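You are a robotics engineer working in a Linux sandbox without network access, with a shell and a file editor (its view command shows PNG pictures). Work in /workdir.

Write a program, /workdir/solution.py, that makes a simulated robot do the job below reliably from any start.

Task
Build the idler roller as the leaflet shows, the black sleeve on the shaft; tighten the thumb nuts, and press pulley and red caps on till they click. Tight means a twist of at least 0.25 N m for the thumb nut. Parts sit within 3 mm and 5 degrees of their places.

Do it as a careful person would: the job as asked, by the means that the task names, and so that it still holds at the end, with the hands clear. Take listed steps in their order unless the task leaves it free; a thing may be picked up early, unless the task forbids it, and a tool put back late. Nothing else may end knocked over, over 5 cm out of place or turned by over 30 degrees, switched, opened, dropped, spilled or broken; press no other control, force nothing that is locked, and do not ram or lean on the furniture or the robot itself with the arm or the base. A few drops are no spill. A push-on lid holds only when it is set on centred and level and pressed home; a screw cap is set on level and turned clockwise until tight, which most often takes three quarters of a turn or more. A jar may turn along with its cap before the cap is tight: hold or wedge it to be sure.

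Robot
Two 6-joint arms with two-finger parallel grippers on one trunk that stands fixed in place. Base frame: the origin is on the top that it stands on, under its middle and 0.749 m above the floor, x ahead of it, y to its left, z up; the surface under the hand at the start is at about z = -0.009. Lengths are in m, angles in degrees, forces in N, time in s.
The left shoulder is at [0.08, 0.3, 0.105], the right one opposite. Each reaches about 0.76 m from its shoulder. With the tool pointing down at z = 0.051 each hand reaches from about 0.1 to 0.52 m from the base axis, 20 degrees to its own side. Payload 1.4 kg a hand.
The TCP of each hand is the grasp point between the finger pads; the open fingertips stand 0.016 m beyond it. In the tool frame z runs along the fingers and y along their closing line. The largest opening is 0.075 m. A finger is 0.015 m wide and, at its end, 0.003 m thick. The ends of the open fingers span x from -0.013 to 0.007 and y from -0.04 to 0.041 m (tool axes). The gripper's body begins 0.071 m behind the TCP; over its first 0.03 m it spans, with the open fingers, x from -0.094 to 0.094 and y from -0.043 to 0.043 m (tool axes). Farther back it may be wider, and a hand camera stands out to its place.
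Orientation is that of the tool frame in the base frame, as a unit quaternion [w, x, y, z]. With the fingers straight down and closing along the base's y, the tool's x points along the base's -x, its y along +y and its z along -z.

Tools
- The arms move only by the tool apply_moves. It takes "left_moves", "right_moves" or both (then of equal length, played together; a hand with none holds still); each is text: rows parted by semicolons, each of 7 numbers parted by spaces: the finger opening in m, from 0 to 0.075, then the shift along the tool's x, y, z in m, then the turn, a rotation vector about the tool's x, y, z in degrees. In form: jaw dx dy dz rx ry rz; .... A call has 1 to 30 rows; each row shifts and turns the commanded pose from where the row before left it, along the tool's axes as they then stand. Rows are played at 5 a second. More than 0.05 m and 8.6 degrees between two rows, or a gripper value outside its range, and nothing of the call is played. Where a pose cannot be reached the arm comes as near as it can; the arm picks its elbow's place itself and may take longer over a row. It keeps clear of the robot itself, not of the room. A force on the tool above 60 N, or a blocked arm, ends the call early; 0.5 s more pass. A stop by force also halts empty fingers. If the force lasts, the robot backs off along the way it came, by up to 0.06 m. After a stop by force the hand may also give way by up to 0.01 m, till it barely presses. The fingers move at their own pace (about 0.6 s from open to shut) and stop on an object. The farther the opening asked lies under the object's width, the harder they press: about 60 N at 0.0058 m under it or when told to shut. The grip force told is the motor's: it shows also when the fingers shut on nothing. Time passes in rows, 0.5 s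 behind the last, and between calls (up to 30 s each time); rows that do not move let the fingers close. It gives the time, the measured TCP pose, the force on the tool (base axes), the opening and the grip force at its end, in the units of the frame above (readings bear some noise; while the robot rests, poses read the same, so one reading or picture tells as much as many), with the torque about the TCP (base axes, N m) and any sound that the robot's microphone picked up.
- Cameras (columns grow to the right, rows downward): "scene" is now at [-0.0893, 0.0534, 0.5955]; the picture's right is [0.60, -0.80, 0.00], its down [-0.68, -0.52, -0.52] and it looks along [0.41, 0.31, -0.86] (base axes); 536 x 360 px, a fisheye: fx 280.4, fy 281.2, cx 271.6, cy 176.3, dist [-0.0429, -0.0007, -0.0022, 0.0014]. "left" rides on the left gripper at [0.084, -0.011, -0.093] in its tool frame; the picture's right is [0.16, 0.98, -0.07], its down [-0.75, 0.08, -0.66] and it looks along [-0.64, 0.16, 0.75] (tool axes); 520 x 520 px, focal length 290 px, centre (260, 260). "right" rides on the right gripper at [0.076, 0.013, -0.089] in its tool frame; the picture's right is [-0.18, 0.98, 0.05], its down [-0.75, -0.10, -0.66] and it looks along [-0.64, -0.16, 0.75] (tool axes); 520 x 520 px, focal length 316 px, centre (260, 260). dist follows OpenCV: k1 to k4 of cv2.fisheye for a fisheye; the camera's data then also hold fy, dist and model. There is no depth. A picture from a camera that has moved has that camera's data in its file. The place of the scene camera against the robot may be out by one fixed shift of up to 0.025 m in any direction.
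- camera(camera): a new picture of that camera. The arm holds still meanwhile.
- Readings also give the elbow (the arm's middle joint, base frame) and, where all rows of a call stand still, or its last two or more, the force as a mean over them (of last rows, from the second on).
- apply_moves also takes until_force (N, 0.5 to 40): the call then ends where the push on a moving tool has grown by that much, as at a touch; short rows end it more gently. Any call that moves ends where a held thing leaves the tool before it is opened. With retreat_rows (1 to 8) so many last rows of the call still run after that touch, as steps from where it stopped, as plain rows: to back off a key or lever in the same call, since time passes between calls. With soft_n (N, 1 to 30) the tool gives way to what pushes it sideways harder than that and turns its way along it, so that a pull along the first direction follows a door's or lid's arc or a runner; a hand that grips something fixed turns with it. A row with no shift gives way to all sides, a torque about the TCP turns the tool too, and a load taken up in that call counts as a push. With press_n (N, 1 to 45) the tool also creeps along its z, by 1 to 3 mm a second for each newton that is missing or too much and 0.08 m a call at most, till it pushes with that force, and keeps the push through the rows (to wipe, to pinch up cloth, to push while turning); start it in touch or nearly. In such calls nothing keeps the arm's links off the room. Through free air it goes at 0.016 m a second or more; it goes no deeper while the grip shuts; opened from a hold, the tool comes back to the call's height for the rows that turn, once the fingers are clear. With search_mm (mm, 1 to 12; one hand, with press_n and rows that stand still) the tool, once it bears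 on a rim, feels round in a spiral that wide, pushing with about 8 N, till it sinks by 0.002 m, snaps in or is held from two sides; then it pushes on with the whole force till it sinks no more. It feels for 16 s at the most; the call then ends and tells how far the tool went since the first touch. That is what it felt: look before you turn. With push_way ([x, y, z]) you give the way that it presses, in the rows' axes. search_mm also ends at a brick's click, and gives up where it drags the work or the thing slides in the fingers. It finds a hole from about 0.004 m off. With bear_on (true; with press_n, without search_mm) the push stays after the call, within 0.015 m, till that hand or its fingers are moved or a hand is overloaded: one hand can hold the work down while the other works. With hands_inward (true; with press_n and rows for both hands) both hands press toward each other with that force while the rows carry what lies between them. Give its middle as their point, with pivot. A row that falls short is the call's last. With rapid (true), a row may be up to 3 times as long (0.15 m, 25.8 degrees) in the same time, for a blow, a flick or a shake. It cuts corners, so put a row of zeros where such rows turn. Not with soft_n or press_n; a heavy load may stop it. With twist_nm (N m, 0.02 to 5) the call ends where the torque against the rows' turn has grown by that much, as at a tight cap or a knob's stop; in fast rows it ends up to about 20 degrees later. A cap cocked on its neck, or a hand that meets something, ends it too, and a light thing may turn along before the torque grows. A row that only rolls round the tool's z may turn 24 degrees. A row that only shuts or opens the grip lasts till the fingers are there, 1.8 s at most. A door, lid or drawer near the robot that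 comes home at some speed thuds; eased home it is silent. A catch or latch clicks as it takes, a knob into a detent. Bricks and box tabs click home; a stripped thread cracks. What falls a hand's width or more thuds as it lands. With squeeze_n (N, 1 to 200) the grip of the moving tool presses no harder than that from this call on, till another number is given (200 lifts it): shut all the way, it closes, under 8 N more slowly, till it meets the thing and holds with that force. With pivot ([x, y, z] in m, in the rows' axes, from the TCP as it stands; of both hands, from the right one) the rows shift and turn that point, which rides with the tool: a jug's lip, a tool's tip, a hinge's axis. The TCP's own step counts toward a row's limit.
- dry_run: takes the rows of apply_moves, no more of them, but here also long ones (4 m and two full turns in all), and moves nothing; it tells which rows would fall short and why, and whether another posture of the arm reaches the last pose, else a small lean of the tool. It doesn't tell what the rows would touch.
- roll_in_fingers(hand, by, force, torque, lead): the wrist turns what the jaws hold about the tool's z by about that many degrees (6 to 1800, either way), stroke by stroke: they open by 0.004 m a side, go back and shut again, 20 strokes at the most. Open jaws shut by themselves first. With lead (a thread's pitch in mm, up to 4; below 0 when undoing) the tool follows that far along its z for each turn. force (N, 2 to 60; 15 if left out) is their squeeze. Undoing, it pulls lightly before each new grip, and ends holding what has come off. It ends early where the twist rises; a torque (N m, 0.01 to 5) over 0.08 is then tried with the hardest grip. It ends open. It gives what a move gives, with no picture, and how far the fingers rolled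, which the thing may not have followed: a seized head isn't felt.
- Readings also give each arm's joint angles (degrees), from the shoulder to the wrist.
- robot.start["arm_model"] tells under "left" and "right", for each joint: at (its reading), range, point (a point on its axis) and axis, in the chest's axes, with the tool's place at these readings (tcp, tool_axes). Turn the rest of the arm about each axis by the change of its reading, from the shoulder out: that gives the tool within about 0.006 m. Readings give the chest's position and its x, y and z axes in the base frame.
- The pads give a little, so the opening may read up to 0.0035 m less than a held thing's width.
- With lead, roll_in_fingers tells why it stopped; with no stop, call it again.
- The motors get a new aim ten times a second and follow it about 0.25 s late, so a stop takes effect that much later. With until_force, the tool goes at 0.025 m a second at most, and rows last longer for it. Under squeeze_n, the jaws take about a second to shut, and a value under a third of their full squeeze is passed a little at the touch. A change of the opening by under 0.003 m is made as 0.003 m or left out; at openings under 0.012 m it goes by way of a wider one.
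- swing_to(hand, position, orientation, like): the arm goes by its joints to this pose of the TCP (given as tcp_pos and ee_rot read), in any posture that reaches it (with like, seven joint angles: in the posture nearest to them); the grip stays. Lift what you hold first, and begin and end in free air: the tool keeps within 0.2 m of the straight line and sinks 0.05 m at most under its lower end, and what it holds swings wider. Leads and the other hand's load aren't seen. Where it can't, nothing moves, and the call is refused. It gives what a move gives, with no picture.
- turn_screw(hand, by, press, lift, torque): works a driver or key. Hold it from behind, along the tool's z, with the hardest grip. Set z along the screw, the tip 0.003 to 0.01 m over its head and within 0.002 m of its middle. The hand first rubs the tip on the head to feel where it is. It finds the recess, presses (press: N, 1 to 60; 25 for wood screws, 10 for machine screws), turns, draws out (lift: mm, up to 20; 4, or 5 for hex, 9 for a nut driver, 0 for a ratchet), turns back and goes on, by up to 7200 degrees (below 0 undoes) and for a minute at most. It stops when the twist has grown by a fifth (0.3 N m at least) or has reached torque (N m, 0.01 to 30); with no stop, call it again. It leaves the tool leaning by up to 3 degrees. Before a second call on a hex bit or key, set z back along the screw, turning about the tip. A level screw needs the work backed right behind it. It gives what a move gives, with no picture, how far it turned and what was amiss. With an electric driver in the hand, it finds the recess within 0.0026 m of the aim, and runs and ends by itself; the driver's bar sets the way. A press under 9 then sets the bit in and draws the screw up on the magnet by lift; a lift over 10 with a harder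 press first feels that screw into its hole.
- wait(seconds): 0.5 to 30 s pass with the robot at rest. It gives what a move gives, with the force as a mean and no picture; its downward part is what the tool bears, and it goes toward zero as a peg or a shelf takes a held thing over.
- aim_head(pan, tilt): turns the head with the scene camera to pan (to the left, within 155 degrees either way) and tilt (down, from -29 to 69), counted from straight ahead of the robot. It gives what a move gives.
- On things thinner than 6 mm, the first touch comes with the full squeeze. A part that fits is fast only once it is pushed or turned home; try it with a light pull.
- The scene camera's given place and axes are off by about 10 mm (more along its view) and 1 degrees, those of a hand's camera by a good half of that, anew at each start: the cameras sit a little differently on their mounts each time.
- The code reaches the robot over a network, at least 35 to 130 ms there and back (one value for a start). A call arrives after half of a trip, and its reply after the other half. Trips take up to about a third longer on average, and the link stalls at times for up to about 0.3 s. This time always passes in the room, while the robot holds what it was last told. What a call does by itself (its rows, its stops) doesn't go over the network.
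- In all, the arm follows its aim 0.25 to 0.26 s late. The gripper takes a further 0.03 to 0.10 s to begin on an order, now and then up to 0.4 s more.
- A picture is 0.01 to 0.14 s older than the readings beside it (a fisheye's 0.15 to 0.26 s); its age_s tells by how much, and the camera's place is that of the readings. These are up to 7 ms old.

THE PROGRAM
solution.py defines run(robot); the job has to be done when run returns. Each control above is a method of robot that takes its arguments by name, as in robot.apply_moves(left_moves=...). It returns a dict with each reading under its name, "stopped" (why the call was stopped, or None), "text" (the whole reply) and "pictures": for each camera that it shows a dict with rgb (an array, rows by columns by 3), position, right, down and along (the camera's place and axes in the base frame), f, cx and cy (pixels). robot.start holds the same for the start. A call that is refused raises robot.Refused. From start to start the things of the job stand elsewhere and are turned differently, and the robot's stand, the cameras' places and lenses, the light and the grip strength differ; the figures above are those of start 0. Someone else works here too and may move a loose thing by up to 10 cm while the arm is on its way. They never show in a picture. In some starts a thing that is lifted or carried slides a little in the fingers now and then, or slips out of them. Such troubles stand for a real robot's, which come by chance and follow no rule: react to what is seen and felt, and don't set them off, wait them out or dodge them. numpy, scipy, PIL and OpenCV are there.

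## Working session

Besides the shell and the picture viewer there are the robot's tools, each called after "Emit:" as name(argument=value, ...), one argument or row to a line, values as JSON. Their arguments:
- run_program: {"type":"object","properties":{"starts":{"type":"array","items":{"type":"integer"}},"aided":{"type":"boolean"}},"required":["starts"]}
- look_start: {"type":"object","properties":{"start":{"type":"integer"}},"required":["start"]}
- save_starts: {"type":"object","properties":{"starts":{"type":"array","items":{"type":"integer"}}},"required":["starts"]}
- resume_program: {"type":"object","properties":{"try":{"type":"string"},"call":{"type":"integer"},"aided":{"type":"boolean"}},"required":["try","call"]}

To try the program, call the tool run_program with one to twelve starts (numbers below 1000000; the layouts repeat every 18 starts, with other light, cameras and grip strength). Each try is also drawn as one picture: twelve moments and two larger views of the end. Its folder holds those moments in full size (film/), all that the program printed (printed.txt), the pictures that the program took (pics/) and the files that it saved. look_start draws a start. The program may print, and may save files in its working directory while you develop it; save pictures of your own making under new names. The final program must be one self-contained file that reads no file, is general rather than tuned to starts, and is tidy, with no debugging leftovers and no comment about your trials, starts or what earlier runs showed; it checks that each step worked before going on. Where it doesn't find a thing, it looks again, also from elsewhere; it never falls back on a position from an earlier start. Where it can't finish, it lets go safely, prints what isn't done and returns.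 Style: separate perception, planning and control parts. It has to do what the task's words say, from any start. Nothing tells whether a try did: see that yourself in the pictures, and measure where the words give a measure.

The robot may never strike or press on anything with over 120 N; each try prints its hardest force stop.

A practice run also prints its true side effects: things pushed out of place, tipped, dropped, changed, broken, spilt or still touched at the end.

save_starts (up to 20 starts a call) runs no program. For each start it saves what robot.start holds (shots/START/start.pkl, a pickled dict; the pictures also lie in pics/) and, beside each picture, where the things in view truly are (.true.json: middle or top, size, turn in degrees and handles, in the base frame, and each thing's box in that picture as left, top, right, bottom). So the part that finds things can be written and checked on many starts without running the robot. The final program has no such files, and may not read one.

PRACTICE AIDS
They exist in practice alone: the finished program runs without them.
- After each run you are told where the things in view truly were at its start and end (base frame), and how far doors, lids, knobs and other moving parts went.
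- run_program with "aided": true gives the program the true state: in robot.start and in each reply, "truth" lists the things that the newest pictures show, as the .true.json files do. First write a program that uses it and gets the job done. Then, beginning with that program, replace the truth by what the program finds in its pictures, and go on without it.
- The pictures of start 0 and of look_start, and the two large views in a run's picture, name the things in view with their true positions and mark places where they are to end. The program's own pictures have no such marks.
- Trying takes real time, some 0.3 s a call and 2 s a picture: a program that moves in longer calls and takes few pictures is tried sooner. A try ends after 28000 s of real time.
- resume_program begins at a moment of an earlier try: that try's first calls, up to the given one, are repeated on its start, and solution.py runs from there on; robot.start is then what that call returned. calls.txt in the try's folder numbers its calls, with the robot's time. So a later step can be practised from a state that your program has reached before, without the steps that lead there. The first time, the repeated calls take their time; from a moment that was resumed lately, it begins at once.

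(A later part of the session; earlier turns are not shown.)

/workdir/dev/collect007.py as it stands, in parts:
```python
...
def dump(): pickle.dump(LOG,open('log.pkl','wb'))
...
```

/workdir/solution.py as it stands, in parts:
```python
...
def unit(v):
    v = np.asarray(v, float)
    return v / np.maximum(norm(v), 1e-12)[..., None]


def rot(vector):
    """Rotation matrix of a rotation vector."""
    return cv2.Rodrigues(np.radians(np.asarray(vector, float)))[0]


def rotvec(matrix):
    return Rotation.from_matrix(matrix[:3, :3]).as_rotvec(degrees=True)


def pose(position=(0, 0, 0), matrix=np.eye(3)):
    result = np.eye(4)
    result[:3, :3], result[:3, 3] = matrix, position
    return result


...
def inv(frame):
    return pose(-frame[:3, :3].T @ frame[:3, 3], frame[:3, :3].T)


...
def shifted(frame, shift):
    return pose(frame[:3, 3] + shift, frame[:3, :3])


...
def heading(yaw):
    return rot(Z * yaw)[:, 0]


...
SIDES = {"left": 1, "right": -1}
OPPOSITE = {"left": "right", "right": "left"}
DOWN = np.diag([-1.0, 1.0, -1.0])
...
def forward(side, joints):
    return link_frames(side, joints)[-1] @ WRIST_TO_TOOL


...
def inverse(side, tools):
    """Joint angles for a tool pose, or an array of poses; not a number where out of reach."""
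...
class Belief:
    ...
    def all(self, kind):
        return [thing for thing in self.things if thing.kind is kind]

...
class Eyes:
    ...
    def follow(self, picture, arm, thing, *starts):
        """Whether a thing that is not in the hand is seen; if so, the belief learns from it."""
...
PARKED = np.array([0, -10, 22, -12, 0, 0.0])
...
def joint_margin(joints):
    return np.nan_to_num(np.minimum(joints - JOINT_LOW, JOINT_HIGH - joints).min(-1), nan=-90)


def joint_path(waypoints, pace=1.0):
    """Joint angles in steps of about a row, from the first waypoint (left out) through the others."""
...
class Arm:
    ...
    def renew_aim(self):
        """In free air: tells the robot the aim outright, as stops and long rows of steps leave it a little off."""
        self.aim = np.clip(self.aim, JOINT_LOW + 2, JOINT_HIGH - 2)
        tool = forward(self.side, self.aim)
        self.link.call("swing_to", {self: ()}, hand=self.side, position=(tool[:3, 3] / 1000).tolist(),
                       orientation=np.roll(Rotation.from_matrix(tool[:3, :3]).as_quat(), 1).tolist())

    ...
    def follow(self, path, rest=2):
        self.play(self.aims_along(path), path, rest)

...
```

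```bash
cd /workdir && cat src/e_*.py
```

```text
# ======================================================================================
# Perception: what is believed about the arms and the things
# ======================================================================================

LINK_MASSES = ((1, (0, 0, 130), 1.2), (2, (120, 0, 55), 0.9), (3, (20, 0, -65), 0.85), (5, (0, 0, -80), 0.8))
USUAL_TORQUES = np.array([0, 8, 5.5, 0, 0, 0])
SAG = np.array([0, 0.06, 0.11, 0.42, 0.94, 0])     # degrees for each N m that the readings miss
STIFFNESS = np.radians([72, 80, 72, 14, 10, 10])    # N m for each degree that a joint is off its aim


def weight_torques(side, joints):
    frames, torques = link_frames(side, joints), np.zeros(6)
    for link, point, mass in LINK_MASSES:
        rise = np.degrees(jacobian(side, joints, apply(frames[link], point))[2, :link + 1])
        torques[:link + 1] -= rise * mass * 9.81e-3
    return torques


@dataclass(eq=False)
class Thing:
    kind: Kind
    pose: np.ndarray
    place: np.ndarray | None = None     # on the bed, once it is built in
    support: float = 0.0                # of its last fit

    @property
    def middle(self):
        return apply(self.pose, self.kind.shape.middle)

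    @property
    def solid(self):
        return self.kind.shape, self.pose


class Belief:
    """A Kalman filter over the arms' errors, the kit's size, the table's height and the things' poses."""

    WOBBLE = 0.12   # error of a joint that changes as the joint turns

    def __init__(self):
        self.covariance, self.slots, self.values, self.things = np.zeros((0, 0)), {}, {}, []
        for side in SIDES:
            self.add((side, "offsets"), np.zeros(6), spread((2.5, 2, 2), (2.5, 2.5, 3)))
            self.add((side, "wobble"), np.zeros(6), spread(self.WOBBLE, self.WOBBLE))
            self.add((side, "base"), pose(arm_base(side), rot(Y * -1.2)), spread(4, (0.2, 0.4, 0.1)))
            self.add((side, "hand"), np.eye(4), spread(1.2, 0.4))
        self.add("scale", np.array([0.975]), [[0.035**2]])
        self.add("table", np.array([-5.0]), [[6.0**2]])
        self.resize()
        self.bed = Thing(BED, np.eye(4))

    @property
    def scale(self):
        return self.values["scale"][0]

    @property
    def table(self):
        return self.values["table"][0]

    def all(self, kind):
        return [thing for thing in self.things if thing.kind is kind]

    def loose(self, kinds=PARTS):
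        return [thing for thing in self.things if thing.kind in kinds and thing.place is None]

    def resize(self):
        for kind in (BED, *PARTS):
            kind.resize(self.scale)

    def add(self, key, value, covariance):
        size = len(self.covariance)
        self.slots[key], self.values[key] = slice(size, size + len(covariance)), value
        self.covariance = block_diag(self.covariance, covariance)

    def joint_errors(self, side, joints):
        return (self.values[side, "offsets"] + self.values[side, "wobble"]
                + SAG * (weight_torques(side, joints) - USUAL_TORQUES))

    def stand(self, side):
        return self.values[side, "base"] @ pose(-arm_base(side))

    def tool(self, side, joints):
        """Where the hand truly is at these joint readings."""
        return self.stand(side) @ forward(side, joints + self.joint_errors(side, joints)) @ self.values[side, "hand"]

    def rough_joints(self, side, tools):
        nominal = inv(self.stand(side)) @ tools @ inv(self.values[side, "hand"])
        return inverse(side, nominal) - self.values[side, "offsets"]

    def joints(self, side, tool):
        """The joint readings at which the hand truly is at this pose."""
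        rough = self.rough_joints(side, tool)
        if np.isnan(rough).any():
            raise Trouble("a pose is out of reach")
        return rough + self.values[side, "offsets"] - self.joint_errors(side, rough)

    def levers(self, side, joints, point):
        """The joints' torques (N m) for each newton of a force at this point of the hand."""
        stand = self.stand(side)
        slopes = jacobian(side, joints + self.joint_errors(side, joints), apply(inv(stand), point))
        return np.degrees(stand[:3, :3] @ slopes[:3]) / 1000

    def arm_moved(self, side, travel):
        slot, kept = self.slots[side, "wobble"], np.exp(-travel / 10)
        self.values[side, "wobble"] *= kept
        self.covariance[slot] *= kept[:, None]
        self.covariance[:, slot] *= kept
        self.covariance[slot, slot] += np.diag(self.WOBBLE**2 * (1 - kept**2))

    def put(self, thing, frame, doubt=spread(40, 20)):
        """Forgets where the thing was."""
        if thing not in self.slots:
            self.add(thing, None, doubt)
        if thing not in self.things:
            self.things.append(thing)
        thing.pose, thing.place, slot = frame, None, self.slots[thing]
        self.covariance[slot] = self.covariance[:, slot] = 0
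        self.covariance[slot, slot] = doubt

    def shake(self, thing, shift, yaw):
        """The thing may have slid over the table by about this much."""
        slot = self.slots[thing]
        self.covariance[slot, slot] += spread((shift, shift, 0), (0, 0, yaw))

    def mount(self, thing, place):
        """From now on the thing goes with the bed."""
        thing.pose, thing.place = self.bed.pose @ place, place

    def matrix(self, slopes):
        result = np.zeros((len(next(iter(slopes.values()))), len(self.covariance)))
        for key, slope in slopes.items():
            result[:, self.slots[key]] = slope
        return result

    def doubt(self, slopes):
        return slopes @ self.covariance @ slopes.T

    def learn(self, slopes, before, change, after=0):
        """A quantity with these slopes and the covariance before is now changed, with the one after."""
        gain = self.covariance @ slopes.T @ np.linalg.inv(before)
        self.covariance -= gain @ (before - after) @ gain.T
        self.covariance = (self.covariance + self.covariance.T) / 2
        step = gain @ change
        for key, slot in self.slots.items():
            if isinstance(key, Thing):
                key.pose = key.kind.nearest(moved(key.pose, step[slot]), key.pose)
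            elif self.values[key].ndim == 2:
                self.values[key] = moved(self.values[key], step[slot])
            else:
                self.values[key] = self.values[key] + step[slot]
        for thing in self.things:
            if thing.place is not None:
                self.mount(thing, thing.place)
        if abs(self.scale - BED.shape.scale) > 0.0004:
            self.resize()

    def constrain(self, slopes, change, noise):
        slopes = self.matrix(slopes)
        self.learn(slopes, self.doubt(slopes) + noise, change)

    def lay(self, thing, resting, height_doubt, tilt_doubt):
        """The thing has the height over the table and the tilt of this resting pose."""
        self.constrain({thing: np.eye(6)[2:5], "table": [[-1], [0], [0]]}, difference(resting, thing.pose)[2:5],
                       block_diag(height_doubt**2, tilt_doubt[3:5, 3:5]))

    def tie(self, thing, place, doubt):
        """The thing is about at this place on the bed."""
        self.put(thing, self.bed.pose @ place)
        self.constrain({thing: np.eye(6), self.bed: -lever(thing.pose, self.bed.pose)}, np.zeros(6), doubt)

    def hand_slopes(self, side, joints, frame):
        """How the place of a pose, as reckoned through this arm, depends on the arm's errors."""
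        tool, by_joints = self.tool(side, joints), jacobian(side, joints + self.values[side, "offsets"], frame[:3, 3])
        return {(side, "offsets"): -by_joints, (side, "wobble"): -by_joints,
                (side, "base"): -lever(frame, self.values[side, "base"]),
                (side, "hand"): -lever(frame, tool) @ np.kron(np.eye(2), tool[:3, :3])}

    def sight(self, side, joints, eye, thing):
        """Slopes and covariance of the pose at which a hand camera should see the thing."""
        ray = np.r_[thing.pose[:3, 3] - eye, 0, 0, 0][:, None]
        slopes = self.matrix({**self.hand_slopes(side, joints, thing.pose), thing: np.eye(6),
                              "scale": -ray / self.scale})
        return slopes, self.doubt(slopes) + ray @ ray.T * thing.kind.size_doubt**2 + spread(0.15, 12 / thing.kind.shape.radius)


class Eyes:
    """Takes pictures with the hand cameras and keeps the belief up to date."""

    def __init__(self, robot, belief):
        self.robot, self.belief, self.mounts, self.whites = robot, belief, {}, {}

    def shot(self, camera):
        return self.robot.camera(camera=camera)["pictures"][camera]

    def finger_picture(self, arm):
        """A picture with the stated camera pose in the tool frame."""
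        data = self.shot(arm.side)
        mount = inv(forward(arm.side, arm.motors)) @ camera_frame(data)
        return Picture(data["rgb"], data["f"], (data["cx"], data["cy"]), mount)

    def picture(self, arm):
        picture = self.finger_picture(arm)
        picture.white = self.whites[arm.side]
        self.locate(picture, arm)
        return picture

    def locate(self, picture, arm):
        tool = arm.tool
        picture.camera = tool @ self.mounts[arm.side]
        picture.blockers = [(hand_shape(arm.side, round(arm.width)), tool)]
        for thing, grip in arm.held.items():
            thing.pose = tool @ grip.pose

    def in_front_of(self, picture, thing):
        """The other things that may hide a part of this one."""
        def cone(other):
            return np.degrees(np.arcsin(min(1, other.kind.shape.radius / norm(other.middle - picture.eye))))

        return [other.solid for other in self.belief.things if other is not thing
                and angle(other.middle - picture.eye, thing.middle - picture.eye) < cone(other) + cone(thing)]

    def match(self, picture, thing, doubt, starts=()):
        """The thing's fit in the picture, if it is seen about where it is believed to be."""
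        def surprise(fit):
            change = difference(fit.pose, thing.pose)
            return change @ np.linalg.solve(doubt, change)

        blockers = self.in_front_of(picture, thing)
        across = np.cross(np.eye(3), unit(thing.middle - picture.eye))
        reach = min(45, 1.5 + 2.5 * np.sqrt(np.trace(across @ doubt[:3, :3] @ across.T)))
        fits = [refine(picture, thing.kind.shape, start, thing.pose, doubt, blockers) for start in starts]
        fit = max(fits or [track(picture, thing.kind, thing.pose, doubt, reach, blockers)],
                  key=lambda fit: fit.support - 0.004 * surprise(fit))
        return fit if surprise(fit) < 60 and plausible(picture, thing.kind, fit, blockers, 0.85) else None

    def follow(self, picture, arm, thing, *starts):
        """Whether a thing that is not in the hand is seen; if so, the belief learns from it."""
        slopes, doubt = self.belief.sight(arm.side, arm.joints, picture.eye, thing)
        fit = self.match(picture, thing, doubt, starts)
        if fit:
            thing.support = fit.support
            self.belief.learn(slopes, doubt, difference(fit.pose, thing.pose), fit.covariance)
            self.locate(picture, arm)
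        return fit

    def better_pose(self, picture, thing, fit):
        """Another pose of a loose thing, if one matches the picture clearly better than this fit does."""
        def merit(frame, support):
            # The gleams on a shell's back are easily taken for the edges of its hollow.
            return support - 0.14 * (kind is SHELL and frame[2, 1] < -0.5)

        kind, starts, doubt = thing.kind, [thing.pose], spread(4, (2, 2, 8))
        if kind is SHAFT:
            starts = [each @ pose(Z * slid) for each in (thing.pose, kind.reversed(thing.pose)) for slid in (0, 14, -14)]
        if kind is SHELL and abs(thing.pose[2, 2]) < 0.7:
            hollow_up = turned(thing.pose, swing(thing.pose[:3, 1], Z * np.sign(thing.pose[2, 1])), thing.middle)
            hollow_up = hollow_up if hollow_up[2, 1] < 0 else kind.reversed(hollow_up)
            starts = [kind.reversed(hollow_up)] + [turned(hollow_up, hollow_up[:3, 2] * roll, thing.middle) for roll in range(-24, 25, 12)]
        blockers = self.in_front_of(picture, thing)
        rivals = [track(picture, kind, start, doubt + spread(0, (0, 0, 8 * (merit(start, 0) < 0)), start), 8, blockers) for start in starts]
        best = max(rivals, key=lambda rival: merit(rival.pose, rival.support))
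        better = not fit or merit(best.pose, best.support) > merit(fit.pose, fit.support) + 0.07
        return best.pose if better and best.shown > 0.6 and plausible(picture, kind, best, blockers) else None

    def follow_held(self, picture, arm, thing):
        """Whether a held thing is seen; if so, its pose in the fingers is corrected."""
        tool = arm.tool
        axes = np.kron(np.eye(2), tool[:3, :3])
        doubt = axes @ arm.held[thing].covariance @ axes.T
        fit = self.match(picture, thing, doubt + spread(0.1, 0.2, tool))
        sliding = doubt + spread((3, 0.3, 3), (1, 8, 1), tool)
        slid = self.match(picture, thing, sliding)
        if slid and (not fit or slid.support > fit.support + 0.03):
            fit = slid
        if not fit or fit.support < 0.72:
            blockers = self.in_front_of(picture, thing)
            swung = max((track(picture, thing.kind, turned(thing.pose, tool[:3, 1] * tilt, thing.middle), sliding, 8, blockers)
                         for tilt in range(-36, 37, 12)), key=lambda each: each.support)
            if swung.support > (fit.support if fit else 0) + 0.08 and plausible(picture, thing.kind, swung, blockers):
                fit = swung
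        if fit:
            arm.held[thing] = Fit(inv(tool) @ fit.pose, axes.T @ fit.covariance @ axes)
            self.locate(picture, arm)
        return fit
```

```bash
cd /workdir && cat dev/harness.py dev/off.py dev/ed.py dev/x_dry.py; grep -n "red\"" src/d_vision.py; cat /tmp/t12.py
```

```text
# ---- development harness ----
import pickle,time,traceback,base64,zlib,os
np.set_printoptions(precision=2,suppress=True,linewidth=200)
NAMES={'bearing shell':SHELL,'idler shaft':SHAFT,'roller sleeve':SLEEVE,'belt pulley':PULLEY,'bearing cap':CAP,'thumb nut':NUT,'nipple cap':RED_CAP,'bearing bed':BED}
class DV: calls=0;clock=0;truth=[];pics=[];f=None;n=0;bench=None;t0=time.process_time();last=None
def log(*a):
    if DV.f is None: DV.f=open('log.txt','w')
    print('%4d %6.1f'%(DV.calls,DV.clock),*[round(float(x),2) if isinstance(x,(float,np.floating)) else x for x in a],file=DV.f,flush=True)
class Proxy:
    def __init__(s,r): s.r=r;s.start=r.start;s.Refused=r.Refused
    def __getattr__(s,n):
        def f(**k):
            DV.calls+=1
            try: r=getattr(s.r,n)(**k)
            except s.Refused as e: log('REFUSED',n,str(e)[:300]);raise
            DV.clock=r.get('clock',DV.clock)
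            if n=='camera': DV.truth=r.get('truth') or [];DV.n+=1
            else: DV.last=r
            x=[l for l in r['text'].split('\n') if l.strip() and 'joints allow' not in l and not l.startswith(('left_','right_','clock','chest','head pan'))] if n!='camera' or 'heard' in r['text'] else []
            if x or r.get('stopped'): log('  >>',n,{a:b for a,b in k.items() if 'moves' not in a and a not in('position','orientation')},' | '.join(x)[:600])
            return r
        return f
def truth_of(thing):
    c=[t for t in DV.truth if NAMES.get(t['name']) is thing.kind]
    if c:
        t=min(c,key=lambda t:norm(np.array(t['centre'])*1000-thing.middle))
        if norm(np.array(t['centre'])*1000-thing.middle)<60: return t
def wrap(cls,name,after=None,before=None):
    f=getattr(cls,name)
    def g(*a,**k):
        if before: before(*a,**k)
        r=f(*a,**k)
        if after: after(r,*a,**k)
        return r
    setattr(cls,name,g)
def rec(picture):
    if not hasattr(picture,'rec'):
        picture.rec=dict(n=DV.n,call=DV.calls,focal=picture.focal,centre=picture.centre+.5,white=picture.white,fits=[],truth=DV.truth,jpg=cv2.imencode('.jpg',picture.rgb,[1,96,cv2.IMWRITE_JPEG_SAMPLING_FACTOR,cv2.IMWRITE_JPEG_SAMPLING_FACTOR_444])[1].tobytes() if picture.size[0]!=520 else None);DV.pics.append(picture.rec)
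    return picture.rec
def _pic(p,s,arm): rec(p).update(side=arm.side,camera=p.camera,tool=arm.tool,width=arm.width,joints=arm.joints,scale=s.belief.scale,table=s.belief.table,things=[(t.kind.name,t.pose) for t in s.belief.things])
wrap(Eyes,'picture',_pic)
_refine=refine
def refine(*a,**k):
    DV.fit=_refine(*a,**k);return DV.fit
def _match(r,s,picture,thing,doubt,starts=()):
    f=r or DV.fit;d=difference(f.pose,thing.pose)
    rec(picture)['fits'].append(dict(kind=thing.kind.name,prior=inv(picture.camera)@thing.pose,pose=inv(picture.camera)@f.pose,camera=picture.camera,doubt=doubt,ok=bool(r),support=f.support))
    log('    p%d'%DV.n,thing.kind.name,'ok' if r else 'NOT SEEN','s%.2f v%.2f'%(f.support,f.shown),d.round(1),'m%.0f'%(d@np.linalg.solve(doubt,d)))
wrap(Eyes,'match',_match)
def _settle(r,s,goal,tol,carried=np.eye(4),**k): log('   settle',r,DV.calls-DV.c0,(s.misfit(goal,tol,carried)[0]*tol).round(1))
wrap(Arm,'settle',_settle,lambda *a,**k:setattr(DV,'c0',DV.calls))
wrap(Bench,'calibrate_camera',lambda r,s,arm:log('mount',arm.side,r,s.eyes.mounts[arm.side][:3,3],s.eyes.whites[arm.side]))
def state(b):
    B=b.belief;log('scale',B.scale*100,'table',B.table)
    for s in SIDES: log(s,B.values[s,'offsets'],difference(B.values[s,'base'],pose(arm_base(s))),difference(B.values[s,'hand'],np.eye(4)))
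    for t in B.things: log('  ',t.kind.name,t.middle.round(1),t.pose[:3,2],t.pose[2,1],t.place is not None)
class _P(pickle.Pickler):
    def persistent_id(s,o):
        if isinstance(o,Proxy): return 'robot'
        if isinstance(o,Kind): return 'k'+o.name
        if isinstance(o,type) and globals().get(o.__name__) is o and o.__name__!='Rotation': return 'c'+o.__name__
        if isinstance(o,Outline): return 'none'
class _U(pickle.Unpickler):
    def persistent_load(s,i): return DV.robot if i=='robot' else None if i=='none' else globals()[i[1:]] if i[0]=='c' else [k for k in NAMES.values() if k.name==i[1:]][0]
def checkpoint(b,name):
    f=b.planner.furniture;b.planner.furniture=[];_P(open('ck%04d.pkl'%DV.calls,'wb')).dump(b);b.planner.furniture=f;log('== CHECKPOINT',name,'cpu',time.process_time()-DV.t0)
def restore(robot):
    import io
    b=_U(io.BytesIO(zlib.decompress(base64.b64decode(CK)))).load();b.belief.resize();b.furnish();DV.calls=CK_CALL;return b
def bedrel(t):
    u=[x for x in DV.truth if x['name']=='bearing bed']
    if u: DV.bedt=u[0]
    u=getattr(DV,'bedt',None)
    if u: return (rot(Z*-(u['yaw']%180-180))@(np.array(t['centre'])-[*u['centre'][:2],u['foot_top_z'][0]])*1000).round(1)
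def tr(b,thing):
    t=truth_of(thing)
    if t: log('  TRUTH',thing.kind.name,bedrel(t),t['yaw'],t['tilt'],'belief',apply(inv(b.bed.pose),thing.middle).round(1))
def onbed():
    return ' '.join('%s%s/%s'%(t['name'].split()[-1][:3],bedrel(t),t['tilt']) for t in DV.truth if t['name'] in NAMES and t['name']!='bearing bed' and bedrel(t) is not None and abs(bedrel(t)[0])<110 and abs(bedrel(t)[1])<50)
class Stop(Exception): pass
_print=print
def print(*a,**k):
    if 'file' in k: return _print(*a,**k)
    log('PRINT',*a)
    if 'Trouble' in a[0]: log('   at',' < '.join('%s:%d'%(f.name,f.lineno) for f in traceback.extract_tb(__import__('sys').exc_info()[2])[::-1] if f.name!='g'))
_persist=Job.persist
def persist(b,name,step):
    names=[n for n,_ in b.steps()];i=names.index(name) if name in names else 99
    if i<getattr(b,'dev_done',0): return True
    if i>=globals().get('STOP',999): raise Stop
    log('== STEP',i,name);r=_persist(b,name,step);log('== RESULT',i,r,onbed(),'bed',getattr(DV,'bedt',{}).get('centre'),getattr(DV,'bedt',{}).get('yaw'))
    if i==0: state(b)
    if r and i<99: b.dev_done=i+1;checkpoint(b,name)
    if not r and globals().get('QUIT'): raise Stop
    return r
Job.persist=persist
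_run=run;_Job=Job
def run(robot):
    global Job
    DV.robot=robot=Proxy(robot);b=None
    try:
        b=DV.bench=restore(robot) if 'CK' in globals() else Job(robot)
        def once(robot):
            global Job
            Job=_Job;return b
        if 'main' in globals(): main(b)
        Job=once;_run(robot)
    except Stop: pass
    except Exception: log('CRASH',traceback.format_exc()[-1500:]);_print(traceback.format_exc()[-80:])
    log('END cpu',time.process_time()-DV.t0);pickle.dump(DV.pics,open('pics.pkl','wb'));pickle.dump(DV.moves,open('moves.pkl','wb'))
def _n0(s,step,**k): DV.nj=s.joints;DV.na=s.aim-s.motors
def verbose(): wrap(Arm,'nudge',lambda r,s,step,**k:log('      nudge',step.round(2),'got',(s.joints-DV.nj).round(2),'lead',DV.na.round(1),(s.aim-s.motors).round(1)),_n0)
def forces(): return [np.round(DV.last[s+'_force']) for s in SIDES]
wrap(Planner,'first_leg',lambda r,s,*a:r and log(' LEG',r.thing.kind.name,r.thing.middle.round(),r.side,[i for i,g in enumerate(r.thing.kind.grasps) if np.allclose(g,r.grasp)],r.stopover and r.stopover.stations[-1][:3,3].round()))
wrap(Hands,'grip',lambda r,s,arm,thing,grasp,width:log('  grip',arm.width,width,difference(r,inv(grasp)).round(1)))
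wrap(Hands,'align',lambda r,s,arm,thing,*a:tr(s,thing))
wrap(Hands,'measure',lambda r,s,arm,thing,*a:(log('  measure',r,thing.kind.name,thing.place[:3,3].round(1)),tr(s,thing)))
wrap(Hands,'lower',lambda r,s,arm,carried,place,*a:log('  lower',r,difference(s.place_of(arm,carried),place).round(1)))
wrap(Link,'ramp',lambda r,s,aims,**k:log('    ramp',*[(a.side[0],apply(inv(a.belief.bed.pose)@a.tool,FINGERTIPS).round(1).tolist()) for a in aims],*forces()))
wrap(Eyes,'better_pose',lambda r,s,p,t,f:r is not None and log(' BETTER',t.kind.name,f and f.support,difference(r,t.pose).round()))
def _h0(s,p,arm,t): DV.hp=arm.held[t].pose
wrap(Eyes,'follow_held',lambda r,s,p,arm,t:r and max(gap(arm.held[t].pose,DV.hp))>5 and log(' HELD',t.kind.name,r.support,difference(arm.held[t].pose,DV.hp).round()),_h0)
DV.moves=[]
_call=Link.call
def call(s,name,paths,**k):
    try: _call(s,name,paths,**k)
    finally:
        for a in paths: DV.moves.append(dict(call=DV.calls,name=name,side=a.side,aim=a.aim,motors=a.motors,joints=a.joints,tool=a.tool,bed=a.belief.bed.pose,width=a.width,force=DV.last[a.side+'_force'],moment=a.moment,text=DV.last['text'][:0]+('J' if 'joints allow' in DV.last['text'] else ''),rows=k.get(a.side+'_moves','').count(';')+1))
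Link.call=call
def _ra(s):
    DV.ra=s.aim-s.motors
wrap(Arm,'renew_aim',lambda r,s:abs(DV.ra-(s.aim-s.motors)).max()>1 and log(' AIM',s.side,DV.ra.round(1),(s.aim-s.motors).round(1)),_ra)
wrap(Job,'twist',lambda r,s,arm,path,w:log('  twist',r,len(path),w,arm.moment,arm.width))
# offline: load a checkpoint;  b=loadck(path)
exec(open('/workdir/dev/lib.py').read());use('abcdefghij',globals())
import os;os.chdir('/tmp')
exec(open('/workdir/dev/harness.py').read());DV.robot=None;print=_print
def loadck(p):
    b=_U(open('/workdir/runs/'+p,'rb')).load();b.belief.resize();b.furnish();return b
def at_call(b,run,call):
    """puts things and arms as they were in the picture nearest to the call"""
    R=[r for r in load(run,'pics.pkl') if 'side' in r];r=min(R,key=lambda r:abs(r['call']-call))
    K={k.name:k for k in (BED,*PARTS)};b.belief.things=[b.bed]+[Thing(K[n],p) for n,p in r['things'] if n!='bed']
    for s,a in b.arms.items():
        a.slack=np.zeros(6);a.motors=a.aim=r['joints'] if s==r['side'] else b.planner.parking(s)
    return r
import glob
def ck(run,i):
    f=sorted(glob.glob('/workdir/runs/%s/ck*'%run));return loadck(f[min(i,len(f)-1)][14:])
def desc(l): return l and (l.side[0],[i for i,g in enumerate(l.thing.kind.grasps) if np.allclose(g,l.grasp)][0],l.stopover and l.stopover.stations[-1][:3,3].round().tolist())
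import glob
def ed(letter,*pairs):
    p=glob.glob(f'/workdir/src/{letter}_*.py')[0] if len(letter)==1 else letter;s=open(p).read()
    for a,b in zip(pairs[::2],pairs[1::2]):
        assert s.count(a)==1,(s.count(a),a)
        s=s.replace(a,b)
    open(p,'w').write(s)
def redef(letter,text):
    """replace the def (function or method) with the same name and indent"""
    import re
    p=glob.glob(f'/workdir/src/{letter}_*.py')[0];s=open(p).read();text=text.strip('\n')
    ind,name=re.match(r'( *)def (\w+)',text).groups()
    m=list(re.finditer(rf'^{ind}def {name}\(.*\n(?:(?:{ind} .*)?\n)*',s,re.M));assert len(m)==1,(name,len(m));m=m[0]
    tail=len(m.group())-len(m.group().rstrip('\n'))
    open(p,'w').write(s[:m.start()]+text+'\n'*tail+s[m.end():])
def main(b):
    for a in b.arms.values(): a.renew_aim();a.follow(joint_path([a.joints,PARKED]))
    for side in ('left','right'):
        arm=b.arms[side];o=b.arms[OPPOSITE[side]]
        o.follow(joint_path([o.joints,PARKED,PARKED+[SIDES[o.side]*60,0,0,0,0,0]]));arm.follow(joint_path([arm.joints,PARKED+[-SIDES[side]*30,20,0,-20,0,0]]));arm.renew_aim()
        def probe(T,way,op):
            P=[forward(side,arm.aim),shifted(T,way*120+Z*60)]+[shifted(T,way*d) for d in range(120,-11,-5)]
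            rows=[' '.join('%.6f'%v for v in (op/1000,*(inv(p)@q)[:3,3]/1000,*rotvec(inv(p)@q))) for p,q in zip(P,P[1:])]
            try: t=b.robot.r.dry_run(**{side+'_moves':';'.join(rows)})['text']
            except b.robot.Refused as e: return str(e)[:60]
            if not hasattr(DV,'once') and 'body' in t: DV.once=1;log(t[:700])
            m=re.search(r'row (\d+): ([^;)]*)',t)
            return (P[int(m[1])][:3,3].round().astype(int).tolist(),m[2][-12:]) if m else 'ok'
        for op in (54,20):
            for x,z in (((-.86,-.39,.33),(-.27,-.2,-.94)),((-1,0,0),(0,0,-1)),((.66,.38,-.64),(-.56,-.32,-.77))) if side=='left' else (((-1,0,0),(0,0,-1)),((-.87,0,.5),(-.5,0,-.87))):
                z=unit(z);y=unit(np.cross(z,x));R=np.array([np.cross(y,z),y,z]).T
                for p,way in (((74,-172,30),Z),((74,-152,30),Z),((74,-200,30),Y),((74,-200,60),Y),((140,-240,30),unit([1,1,0]))) if side=='left' else (((160,-300,30),X),((160,-300,75),X),((140,-240,30),unit([1,1,0])),((74,-172,30),Z)):
                    log(side,op,z,p,way,probe(pose(p,R),way,op))
    raise Stop
9:    "red": (0.5, 9, -0.7, 0.4),
exec(open('/workdir/dev/off.py').read())
import glob
def ck(s,i):
    f=sorted(glob.glob('/workdir/runs/049_start%d/ck*'%s));return loadck(f[min(i,len(f)-1)][14:])
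for s in map(int,sys.argv[1:]):
  try:
    b=ck(s,3);P=b.planner;sh=b.belief.all(SHAFT)[0];b.belief.mount(sh,b.on_axis(SHAFT_BACK))
    out=[]
    for kind,half in ((SLEEVE,SLEEVE_HALF),(PULLEY,PULLEY_HALF)):
        b.belief.mount(sh,b.on_axis(SHAFT_BACK))
        sl=b.belief.all(kind)[0];b.belief.things.remove(sl)
        start = MOUTH_X + SLEEVE_HALF - 2
        later = [b.on_axis(start, SHAFT_LIFT), b.on_axis(PEDESTAL_X, SHAFT_LIFT), b.on_axis(0, SHAFT_LIFT), b.on_axis(0)] if kind is SLEEVE else [b.on_axis(MOUTH_X+half)]
        outside = b.on_axis(SHAFT_FORWARD + SHAFT_HALF + half + 5)
        pl = [shifted(b.on_axis(MOUTH_X + half), Z * 45), shifted(outside, Z * 35), outside, b.on_axis(MOUTH_X + half)]+later
        E=Errand([b.bed.pose@p for p in pl],('right',),lambda t:b.camera_outward(t)+40*(kind is SLEEVE)*(t[:,:3,2]@b.bed.pose[:3,0]+.35)**2)
        C=[P.reach('right',sl,E,g,w+8) for g,w in zip(kind.grasps,kind.widths)];cs=np.array([c[0] for c in C])+kind.awkward;k=int(np.argmin(cs))
        out.append((kind.name,k,round(cs[k],1),int(np.isfinite(cs).sum())))
        if C[k][1] is None: continue
        others=[b.belief.joints('right',shifted(p,b.bed.pose[:3,0]*25.5)@C[k][1]@kind.grasps[k]) for p in E.stations[2:]]
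        b.belief.mount(sh,b.on_axis(SHAFT_FORWARD))
        T=P.pushing('left',apply(sh.pose,Z*-SHAFT_HALF*b.belief.scale),b.bed.pose[:3,0],LIGHT_PUSH,0,others,25.5);out.append(None if T is None else (inv(b.bed.pose)@T)[:3,2].round(2))
        b.belief.things.append(sl);b.belief.mount(sl,later[-1])
    T=P.pushing('left',apply(sh.pose,Z*-SHAFT_HALF*b.belief.scale),b.bed.pose[:3,0],HARDEST_PUSH,0,[b.belief.joints('right',shifted(E.stations[-1]@C[k][1]@kind.grasps[k],Z*35))],0);out.append(None if T is None else (inv(b.bed.pose)@T)[:3,2].round(2))
    if T is not None:
        T=P.pushing('right',apply(sl.pose,(0,2,PULLEY_HALF*b.belief.scale)),-b.bed.pose[:3,0],HARDEST_PUSH,20,[b.belief.joints('left',T)],0);out.append(None if T is None else (inv(b.bed.pose)@T)[:3,2].round(2))
    print(s,b.bed.pose[:2,3].round(),round(bearing(b.bed.pose[:3,0])),*out)
  except Exception as e: print(s,repr(e))
```

```bash
cd /workdir && cat build.py && cat > dev/x_dry.py <<'EOF'
def main(b):
    for a in b.arms.values(): a.renew_aim();a.follow(joint_path([a.joints,PARKED]))
    R=np.random.default_rng(int(abs(b.robot.start['left_tcp_pos'][0]*1e4+b.robot.start['right_tcp_pos'][2]*1e8)));out=[]
    for side in ('left','right'):
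        arm=b.arms[side];o=b.arms[OPPOSITE[side]]
        o.follow(joint_path([o.joints,PARKED,PARKED+[SIDES[o.side]*60,0,0,0,0,0]]));arm.follow(joint_path([arm.joints,PARKED+[-SIDES[side]*40,20,0,-20,0,0]]));arm.renew_aim()
        n=0
        while n<70:
            T=pose((R.uniform(50,150),R.uniform(-230,-150),R.uniform(10,30)),rot(heading(R.uniform(0,360))*R.uniform(0,55))@rot(Z*R.uniform(0,360))@DOWN)
            way=unit(heading(R.uniform(30,90))+Z*R.uniform(0,.3))
            Q=np.array([shifted(T,way*d) for d in range(100,-11,-5)]);J=inverse(side,Q);ok=joint_margin(J)>2
            if not ok[:12].all(): continue
            Q=Q[:len(ok) if ok.all() else np.argmin(ok)]
            P=[forward(side,j) for j in np.linspace(arm.aim,J[0]-[0,15,0,0,0,0],7)]+list(Q)
            rows=[' '.join('%.6f'%v for v in (.04,*(inv(p)@q)[:3,3]/1000,*rotvec(inv(p)@q))) for p,q in zip(P,P[1:])]
            try: t=b.robot.r.dry_run(**{side+'_moves':';'.join(rows)})['text']
            except b.robot.Refused as e: t='REF'+str(e)
            out.append((side,np.array(P),t));n+=1
    pickle.dump(out,open('dry.pkl','wb'))
    raise Stop
EOF
python build.py dev/harness.py dev/x_dry.py; tail -3 solution.py
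```

```text
import sys,glob,base64,zlib,re
# usage: build.py [dev suffix files | checkpoint.pkl | code ...]
s=''.join(open(f).read() for f in sorted(glob.glob('/workdir/src/?_*.py')))
for f in sys.argv[1:]:
    if f.endswith('.pkl'): s+='\nCK=%r\nCK_CALL=%d\n'%(base64.b64encode(zlib.compress(open(f,'rb').read())),int(re.findall(r'ck(\d+)',f)[0]))
    else: s+='\n\n'+(open(f).read() if f.endswith('.py') else f+'\n')
s=s.rstrip('\n')+'\n'
compile(s,'solution.py','exec');open('/workdir/solution.py','w').write(s);print(len(s.split('\n')),'lines',len(s),'bytes')
2823 lines 144229 bytes
            out.append((side,np.array(P),t));n+=1
    pickle.dump(out,open('dry.pkl','wb'))
    raise Stop
```

Emit:
run_program(
  starts=[54,55,57,59,61,64],
  aided=true,
)

```text
start 54: the program ran to its end; ended at 37 s after 150 calls; force stops 0; side effects: none; picture: runs/053_start54/film.png
truly, at the start (base frame, m): bearing bed middle [0.358, 0.183, 0.019], turned -113.0 degrees; bearing shell middle [0.32, 0.425, 0.001], turned -6.0 degrees; bearing shell middle [0.344, 0.379, 0.001], turned 172.0 degrees; idler shaft middle [0.486, 0.431, 0.009], turned -10.0 degrees; roller sleeve middle [0.429, 0.487, 0.013], turned -10.0 degrees; bearing cap middle [0.365, -0.065, 0.006], turned -115.0 degrees; bearing cap middle [0.339, -0.131, 0.006], turned -81.0 degrees; belt pulley middle [0.41, 0.386, 0.013], turned -10.0 degrees; nipple cap middle [0.313, -0.18, 0.001], turned -15.0 degrees; thumb nut middle [0.259, -0.026, 0.004], turned -122.0 degrees; thumb nut middle [0.241, -0.085, 0.004], turned 10.0 degrees; nipple cap middle [0.333, -0.218, 0.001], turned 136.0 degrees; thumb nut middle [0.219, -0.14, 0.004], turned -173.0 degrees; thumb nut middle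 [0.184, -0.203, 0.004], turned -82.0 degrees; idler shaft tray middle [0.407, 0.443, 0.002], turned -100.0 degrees; idler cap tray middle [0.286, -0.131, -0.003], turned -105.0 degrees
truly, at the end (base frame, m): bearing bed middle [0.358, 0.183, 0.019], turned -113.0 degrees; bearing shell middle [0.354, 0.536, 0.001], turned 80.0 degrees; bearing shell middle [0.345, 0.482, 0.001], turned 80.0 degrees; bearing shell middle [0.32, 0.425, 0.001], turned -6.0 degrees; bearing shell middle [0.344, 0.379, 0.001], turned 172.0 degrees; idler shaft middle [0.486, 0.431, 0.009], turned -10.0 degrees; roller sleeve middle [0.429, 0.487, 0.013], turned -10.0 degrees; bearing cap middle [0.365, -0.065, 0.006], turned -115.0 degrees; bearing cap middle [0.339, -0.131, 0.006], turned -81.0 degrees; belt pulley middle [0.41, 0.386, 0.013], turned -10.0 degrees; nipple cap middle [0.313, -0.18, 0.001], turned -15.0 degrees; thumb nut middle [0.259, -0.026, 0.004], turned -122.0 degrees; thumb nut middle [0.241, -0.085, 0.004], turned 10.0 degrees; nipple cap middle [0.333, -0.218, 0.001], turned 136.0 degrees; thumb nut middle [0.219, -0.14, 0.004], turned -173.0 degrees; thumb nut middle [0.184, -0.203, 0.004], turned -82.0 degrees

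start 55: the program ran to its end; ended at 37 s after 150 calls; force stops 0; side effects: none; picture: runs/053_start55/film.png
truly, at the start (base frame, m): bearing bed middle [0.316, 0.326, 0.021], turned 106.0 degrees; bearing shell middle [0.116, 0.632, 0.002], turned 108.0 degrees; bearing shell middle [0.134, 0.576, 0.002], turned 108.0 degrees; bearing shell middle [0.134, 0.529, 0.002], turned -150.0 degrees; bearing shell middle [0.181, 0.473, 0.002], turned -113.0 degrees; idler shaft middle [0.292, 0.597, 0.01], turned 18.0 degrees; roller sleeve middle [0.21, 0.623, 0.015], turned 18.0 degrees; bearing cap middle [0.345, 0.04, 0.007], turned -100.0 degrees; bearing cap middle [0.377, -0.06, 0.007], turned 120.0 degrees; belt pulley middle [0.243, 0.517, 0.015], turned 18.0 degrees; nipple cap middle [0.376, -0.14, 0.001], turned 142.0 degrees; thumb nut middle [0.261, 0.014, 0.005], turned 112.0 degrees; thumb nut middle [0.284, -0.032, 0.005], turned -132.0 degrees; thumb nut middle [0.292, -0.098, 0.005], turned -164.0 degrees; thumb nut middle [0.296, -0.142, 0.005], turned -115.0 degrees; idler roller leaflet middle [0.558, 0.267, 0.123], turned -81.0 degrees
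truly, at the end (base frame, m): bearing bed middle [0.316, 0.326, 0.021], turned 106.0 degrees; bearing shell middle [0.116, 0.632, 0.002], turned 108.0 degrees; bearing shell middle [0.134, 0.576, 0.002], turned 108.0 degrees; bearing shell middle [0.134, 0.529, 0.002], turned -150.0 degrees; bearing cap middle [0.345, 0.04, 0.007], turned -100.0 degrees; bearing cap middle [0.377, -0.06, 0.007], turned 120.0 degrees; thumb nut middle [0.261, 0.014, 0.005], turned 112.0 degrees; thumb nut middle [0.284, -0.032, 0.005], turned -132.0 degrees; nipple cap middle [0.419, -0.095, 0.001], turned -92.0 degrees; thumb nut middle [0.292, -0.098, 0.005], turned -164.0 degrees; thumb nut middle [0.296, -0.142, 0.005], turned -115.0 degrees; idler cap tray middle [0.33, -0.065, -0.002], turned -76.0 degrees; idler shaft tray middle [0.212, 0.571, 0.003], turned -72.0 degrees; idler roller leaflet middle [0.558, 0.267, 0.123], turned -81.0 degrees

start 57: the program ran to its end; ended at 33 s after 150 calls; force stops 0; side effects: none; picture: runs/053_start57/film.png
truly, at the start (base frame, m): bearing bed middle [0.276, 0.097, 0.026], turned -83.0 degrees; bearing shell middle [0.227, 0.342, 0.009], turned -143.0 degrees; bearing shell middle [0.236, 0.299, 0.009], turned 33.0 degrees; idler shaft middle [0.374, 0.372, 0.016], turned -3.0 degrees; roller sleeve middle [0.312, 0.421, 0.021], turned 177.0 degrees; bearing cap middle [0.357, -0.149, 0.014], turned -35.0 degrees; bearing cap middle [0.365, -0.218, 0.014], turned 114.0 degrees; belt pulley middle [0.304, 0.319, 0.021], turned -3.0 degrees; nipple cap middle [0.351, -0.29, 0.009], turned -134.0 degrees; thumb nut middle [0.241, -0.15, 0.012], turned -171.0 degrees; thumb nut middle [0.261, -0.209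, 0.012], turned -86.0 degrees; nipple cap middle [0.429, -0.268, 0.009], turned 6.0 degrees; thumb nut middle [0.269, -0.272, 0.012], turned -3.0 degrees; thumb nut middle [0.254, -0.35, 0.012], turned -164.0 degrees; idler cap tray middle [0.324, -0.246, 0.006], turned -81.0 degrees; idler shaft tray middle [0.295, 0.375, 0.01], turned -93.0 degrees
truly, at the end (base frame, m): bearing bed middle [0.276, 0.097, 0.026], turned -83.0 degrees; bearing shell middle [0.232, 0.46, 0.009], turned 87.0 degrees; bearing shell middle [0.229, 0.406, 0.009], turned 87.0 degrees; bearing shell middle [0.227, 0.342, 0.009], turned -143.0 degrees; bearing shell middle [0.236, 0.299, 0.009], turned 33.0 degrees; idler shaft middle [0.374, 0.372, 0.016], turned -3.0 degrees; roller sleeve middle [0.312, 0.421, 0.021], turned 177.0 degrees; bearing cap middle [0.357, -0.149, 0.014], turned -35.0 degrees; bearing cap middle [0.365, -0.218, 0.014], turned 114.0 degrees; belt pulley middle [0.304, 0.319, 0.021], turned -3.0 degrees; thumb nut middle [0.241, -0.15, 0.012], turned -171.0 degrees; thumb nut middle [0.261, -0.209, 0.012], turned -86.0 degrees; thumb nut middle [0.269, -0.272, 0.012], turned -3.0 degrees; thumb nut middle [0.254, -0.35, 0.012], turned -164.0 degrees; idler cap tray middle [0.324, -0.246, 0.006], turned -81.0 degrees; idler shaft tray middle [0.295, 0.375, 0.01], turned -93.0 degrees

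start 59: the program ran to its end; ended at 38 s after 150 calls; force stops 0; side effects: none; picture: runs/053_start59/film.png
truly, at the start (base frame, m): bearing bed middle [0.328, 0.126, 0.019], turned -94.0 degrees; bearing shell middle [0.21, 0.345, 0.001], turned -104.0 degrees; idler shaft middle [0.393, 0.395, 0.009], turned -10.0 degrees; roller sleeve middle [0.336, 0.453, 0.013], turned -10.0 degrees; bearing cap middle [0.397, -0.064, 0.006], turned -58.0 degrees; bearing cap middle [0.452, -0.122, 0.006], turned 174.0 degrees; belt pulley middle [0.316, 0.35, 0.013], turned -10.0 degrees; nipple cap middle [0.422, -0.193, 0.0], turned 83.0 degrees; thumb nut middle [0.315, -0.108, 0.004], turned -114.0 degrees; thumb nut middle [0.341, -0.15, 0.004], turned 14.0 degrees; nipple cap middle [0.497, -0.197, 0.0], turned -50.0 degrees; thumb nut middle [0.345, -0.19, 0.004], turned 7.0 degrees; thumb nut middle [0.358, -0.23, 0.004], turned 99.0 degrees; idler shaft tray middle [0.314, 0.408, 0.002], turned -100.0 degrees; idler cap tray middle [0.394, -0.157, -0.003], turned -67.0 degrees; idler roller leaflet middle [0.613, 0.203, 0.123], turned -82.0 degrees
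truly, at the end (base frame, m): bearing bed middle [0.328, 0.126, 0.019], turned -94.0 degrees; bearing shell middle [0.25, 0.448, 0.001], turned 80.0 degrees; bearing shell middle [0.25, 0.398, 0.001], turned -86.0 degrees; bearing shell middle [0.21, 0.345, 0.001], turned -104.0 degrees; idler shaft middle [0.393, 0.395, 0.009], turned -10.0 degrees; roller sleeve middle [0.336, 0.453, 0.013], turned -10.0 degrees; bearing cap middle [0.397, -0.064, 0.006], turned -58.0 degrees; bearing cap middle [0.452, -0.122, 0.006], turned 174.0 degrees; belt pulley middle [0.316, 0.35, 0.013], turned -10.0 degrees; thumb nut middle [0.315, -0.108, 0.004], turned -114.0 degrees; thumb nut middle [0.341, -0.15, 0.004], turned 14.0 degrees; thumb nut middle [0.345, -0.19, 0.004], turned 7.0 degrees; thumb nut middle [0.358, -0.23, 0.004], turned 99.0 degrees; idler cap tray middle [0.394, -0.157, -0.003], turned -67.0 degrees; idler shaft tray middle [0.314, 0.408, 0.002], turned -100.0 degrees

start 61: the program ran to its end; ended at 44 s after 150 calls; force stops 0; side effects: none; picture: runs/053_start61/film.png
truly, at the start (base frame, m): bearing bed middle [0.337, 0.106, 0.023], turned -99.0 degrees; bearing shell middle [0.316, 0.57, 0.005], turned 68.0 degrees; bearing shell middle [0.295, 0.52, 0.005], turned 68.0 degrees; bearing shell middle [0.29, 0.455, 0.005], turned 5.0 degrees; bearing shell middle [0.242, 0.416, 0.005], turned 23.0 degrees; idler shaft middle [0.422, 0.44, 0.012], turned -22.0 degrees; roller sleeve middle [0.379, 0.507, 0.017], turned -22.0 degrees; bearing cap middle [0.375, -0.118, 0.01], turned 102.0 degrees; bearing cap middle [0.388, -0.197, 0.01], turned 120.0 degrees; belt pulley middle [0.339, 0.412, 0.017], turned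 -22.0 degrees; nipple cap middle [0.365, -0.267, 0.004], turned 48.0 degrees; thumb nut middle [0.294, -0.128, 0.008], turned -135.0 degrees; thumb nut middle [0.281, -0.207, 0.008], turned 16.0 degrees; nipple cap middle [0.407, -0.252, 0.004], turned -22.0 degrees; thumb nut middle [0.29, -0.251, 0.008], turned 37.0 degrees; thumb nut middle [0.307, -0.308, 0.008], turned 72.0 degrees
truly, at the end (base frame, m): bearing bed middle [0.337, 0.106, 0.023], turned -99.0 degrees; bearing shell middle [0.316, 0.57, 0.005], turned 68.0 degrees; bearing shell middle [0.295, 0.52, 0.005], turned 68.0 degrees; bearing shell middle [0.29, 0.455, 0.005], turned 5.0 degrees; bearing shell middle [0.242, 0.416, 0.005], turned 23.0 degrees; idler shaft middle [0.422, 0.44, 0.012], turned -22.0 degrees; roller sleeve middle [0.379, 0.507, 0.017], turned -22.0 degrees; bearing cap middle [0.375, -0.118, 0.01], turned 102.0 degrees; bearing cap middle [0.388, -0.197, 0.01], turned 120.0 degrees; belt pulley middle [0.339, 0.412, 0.017], turned -22.0 degrees; nipple cap middle [0.365, -0.267, 0.004], turned 48.0 degrees; thumb nut middle [0.294, -0.128, 0.008], turned -135.0 degrees; thumb nut middle [0.281, -0.207, 0.008], turned 16.0 degrees; nipple cap middle [0.407, -0.252, 0.004], turned -22.0 degrees; thumb nut middle [0.29, -0.251, 0.008], turned 37.0 degrees; thumb nut middle [0.307, -0.308, 0.008], turned 72.0 degrees

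start 64: the program ran to its end; ended at 2 s after 3 calls; force stops 0; side effects: none; picture: runs/053_start64/film.png
truly, at the start (base frame, m): bearing bed middle [0.302, 0.182, 0.021], turned -90.0 degrees; bearing shell middle [0.19, 0.532, 0.004], turned 74.0 degrees; bearing shell middle [0.215, 0.471, 0.004], turned 88.0 degrees; bearing shell middle [0.197, 0.428, 0.004], turned 78.0 degrees; bearing shell middle [0.189, 0.372, 0.004], turned 138.0 degrees; idler shaft middle [0.359, 0.439, 0.011], turned -2.0 degrees; roller sleeve middle [0.296, 0.487, 0.016], turned -2.0 degrees; bearing cap middle [0.402, -0.078, 0.009], turned 146.0 degrees; bearing cap middle [0.407, -0.136, 0.009], turned -52.0 degrees; belt pulley middle [0.291, 0.385, 0.016], turned -2.0 degrees; nipple cap middle [0.402, -0.209, 0.003], turned -179.0 degrees; thumb nut middle [0.3, -0.1, 0.007], turned 54.0 degrees; thumb nut middle [0.311, -0.135, 0.007], turned 135.0 degrees; nipple cap middle [0.478, -0.196, 0.003], turned -57.0 degrees; thumb nut middle [0.329, -0.18, 0.007], turned -26.0 degrees; thumb nut middle [0.336, -0.23, 0.007], turned -5.0 degrees
truly, at the end (base frame, m): bearing bed middle [0.302, 0.182, 0.021], turned -90.0 degrees; bearing shell middle [0.19, 0.532, 0.004], turned 74.0 degrees; bearing shell middle [0.215, 0.471, 0.004], turned 88.0 degrees; bearing shell middle [0.197, 0.428, 0.004], turned 78.0 degrees; bearing shell middle [0.189, 0.372, 0.004], turned 138.0 degrees; idler shaft middle [0.359, 0.439, 0.011], turned -2.0 degrees; roller sleeve middle [0.296, 0.487, 0.016], turned -2.0 degrees; bearing cap middle [0.402, -0.078, 0.009], turned 146.0 degrees; bearing cap middle [0.407, -0.136, 0.009], turned -52.0 degrees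; belt pulley middle [0.291, 0.385, 0.016], turned -2.0 degrees; nipple cap middle [0.402, -0.209, 0.003], turned -179.0 degrees; thumb nut middle [0.3, -0.1, 0.007], turned 54.0 degrees; thumb nut middle [0.311, -0.135, 0.007], turned 135.0 degrees; nipple cap middle [0.478, -0.196, 0.003], turned -57.0 degrees; thumb nut middle [0.329, -0.18, 0.007], turned -26.0 degrees; thumb nut middle [0.336, -0.23, 0.007], turned -5.0 degrees
ise Trouble(problem)
<run_path>.Trouble: 0.0751 is not a number from 0 to 0.075
```

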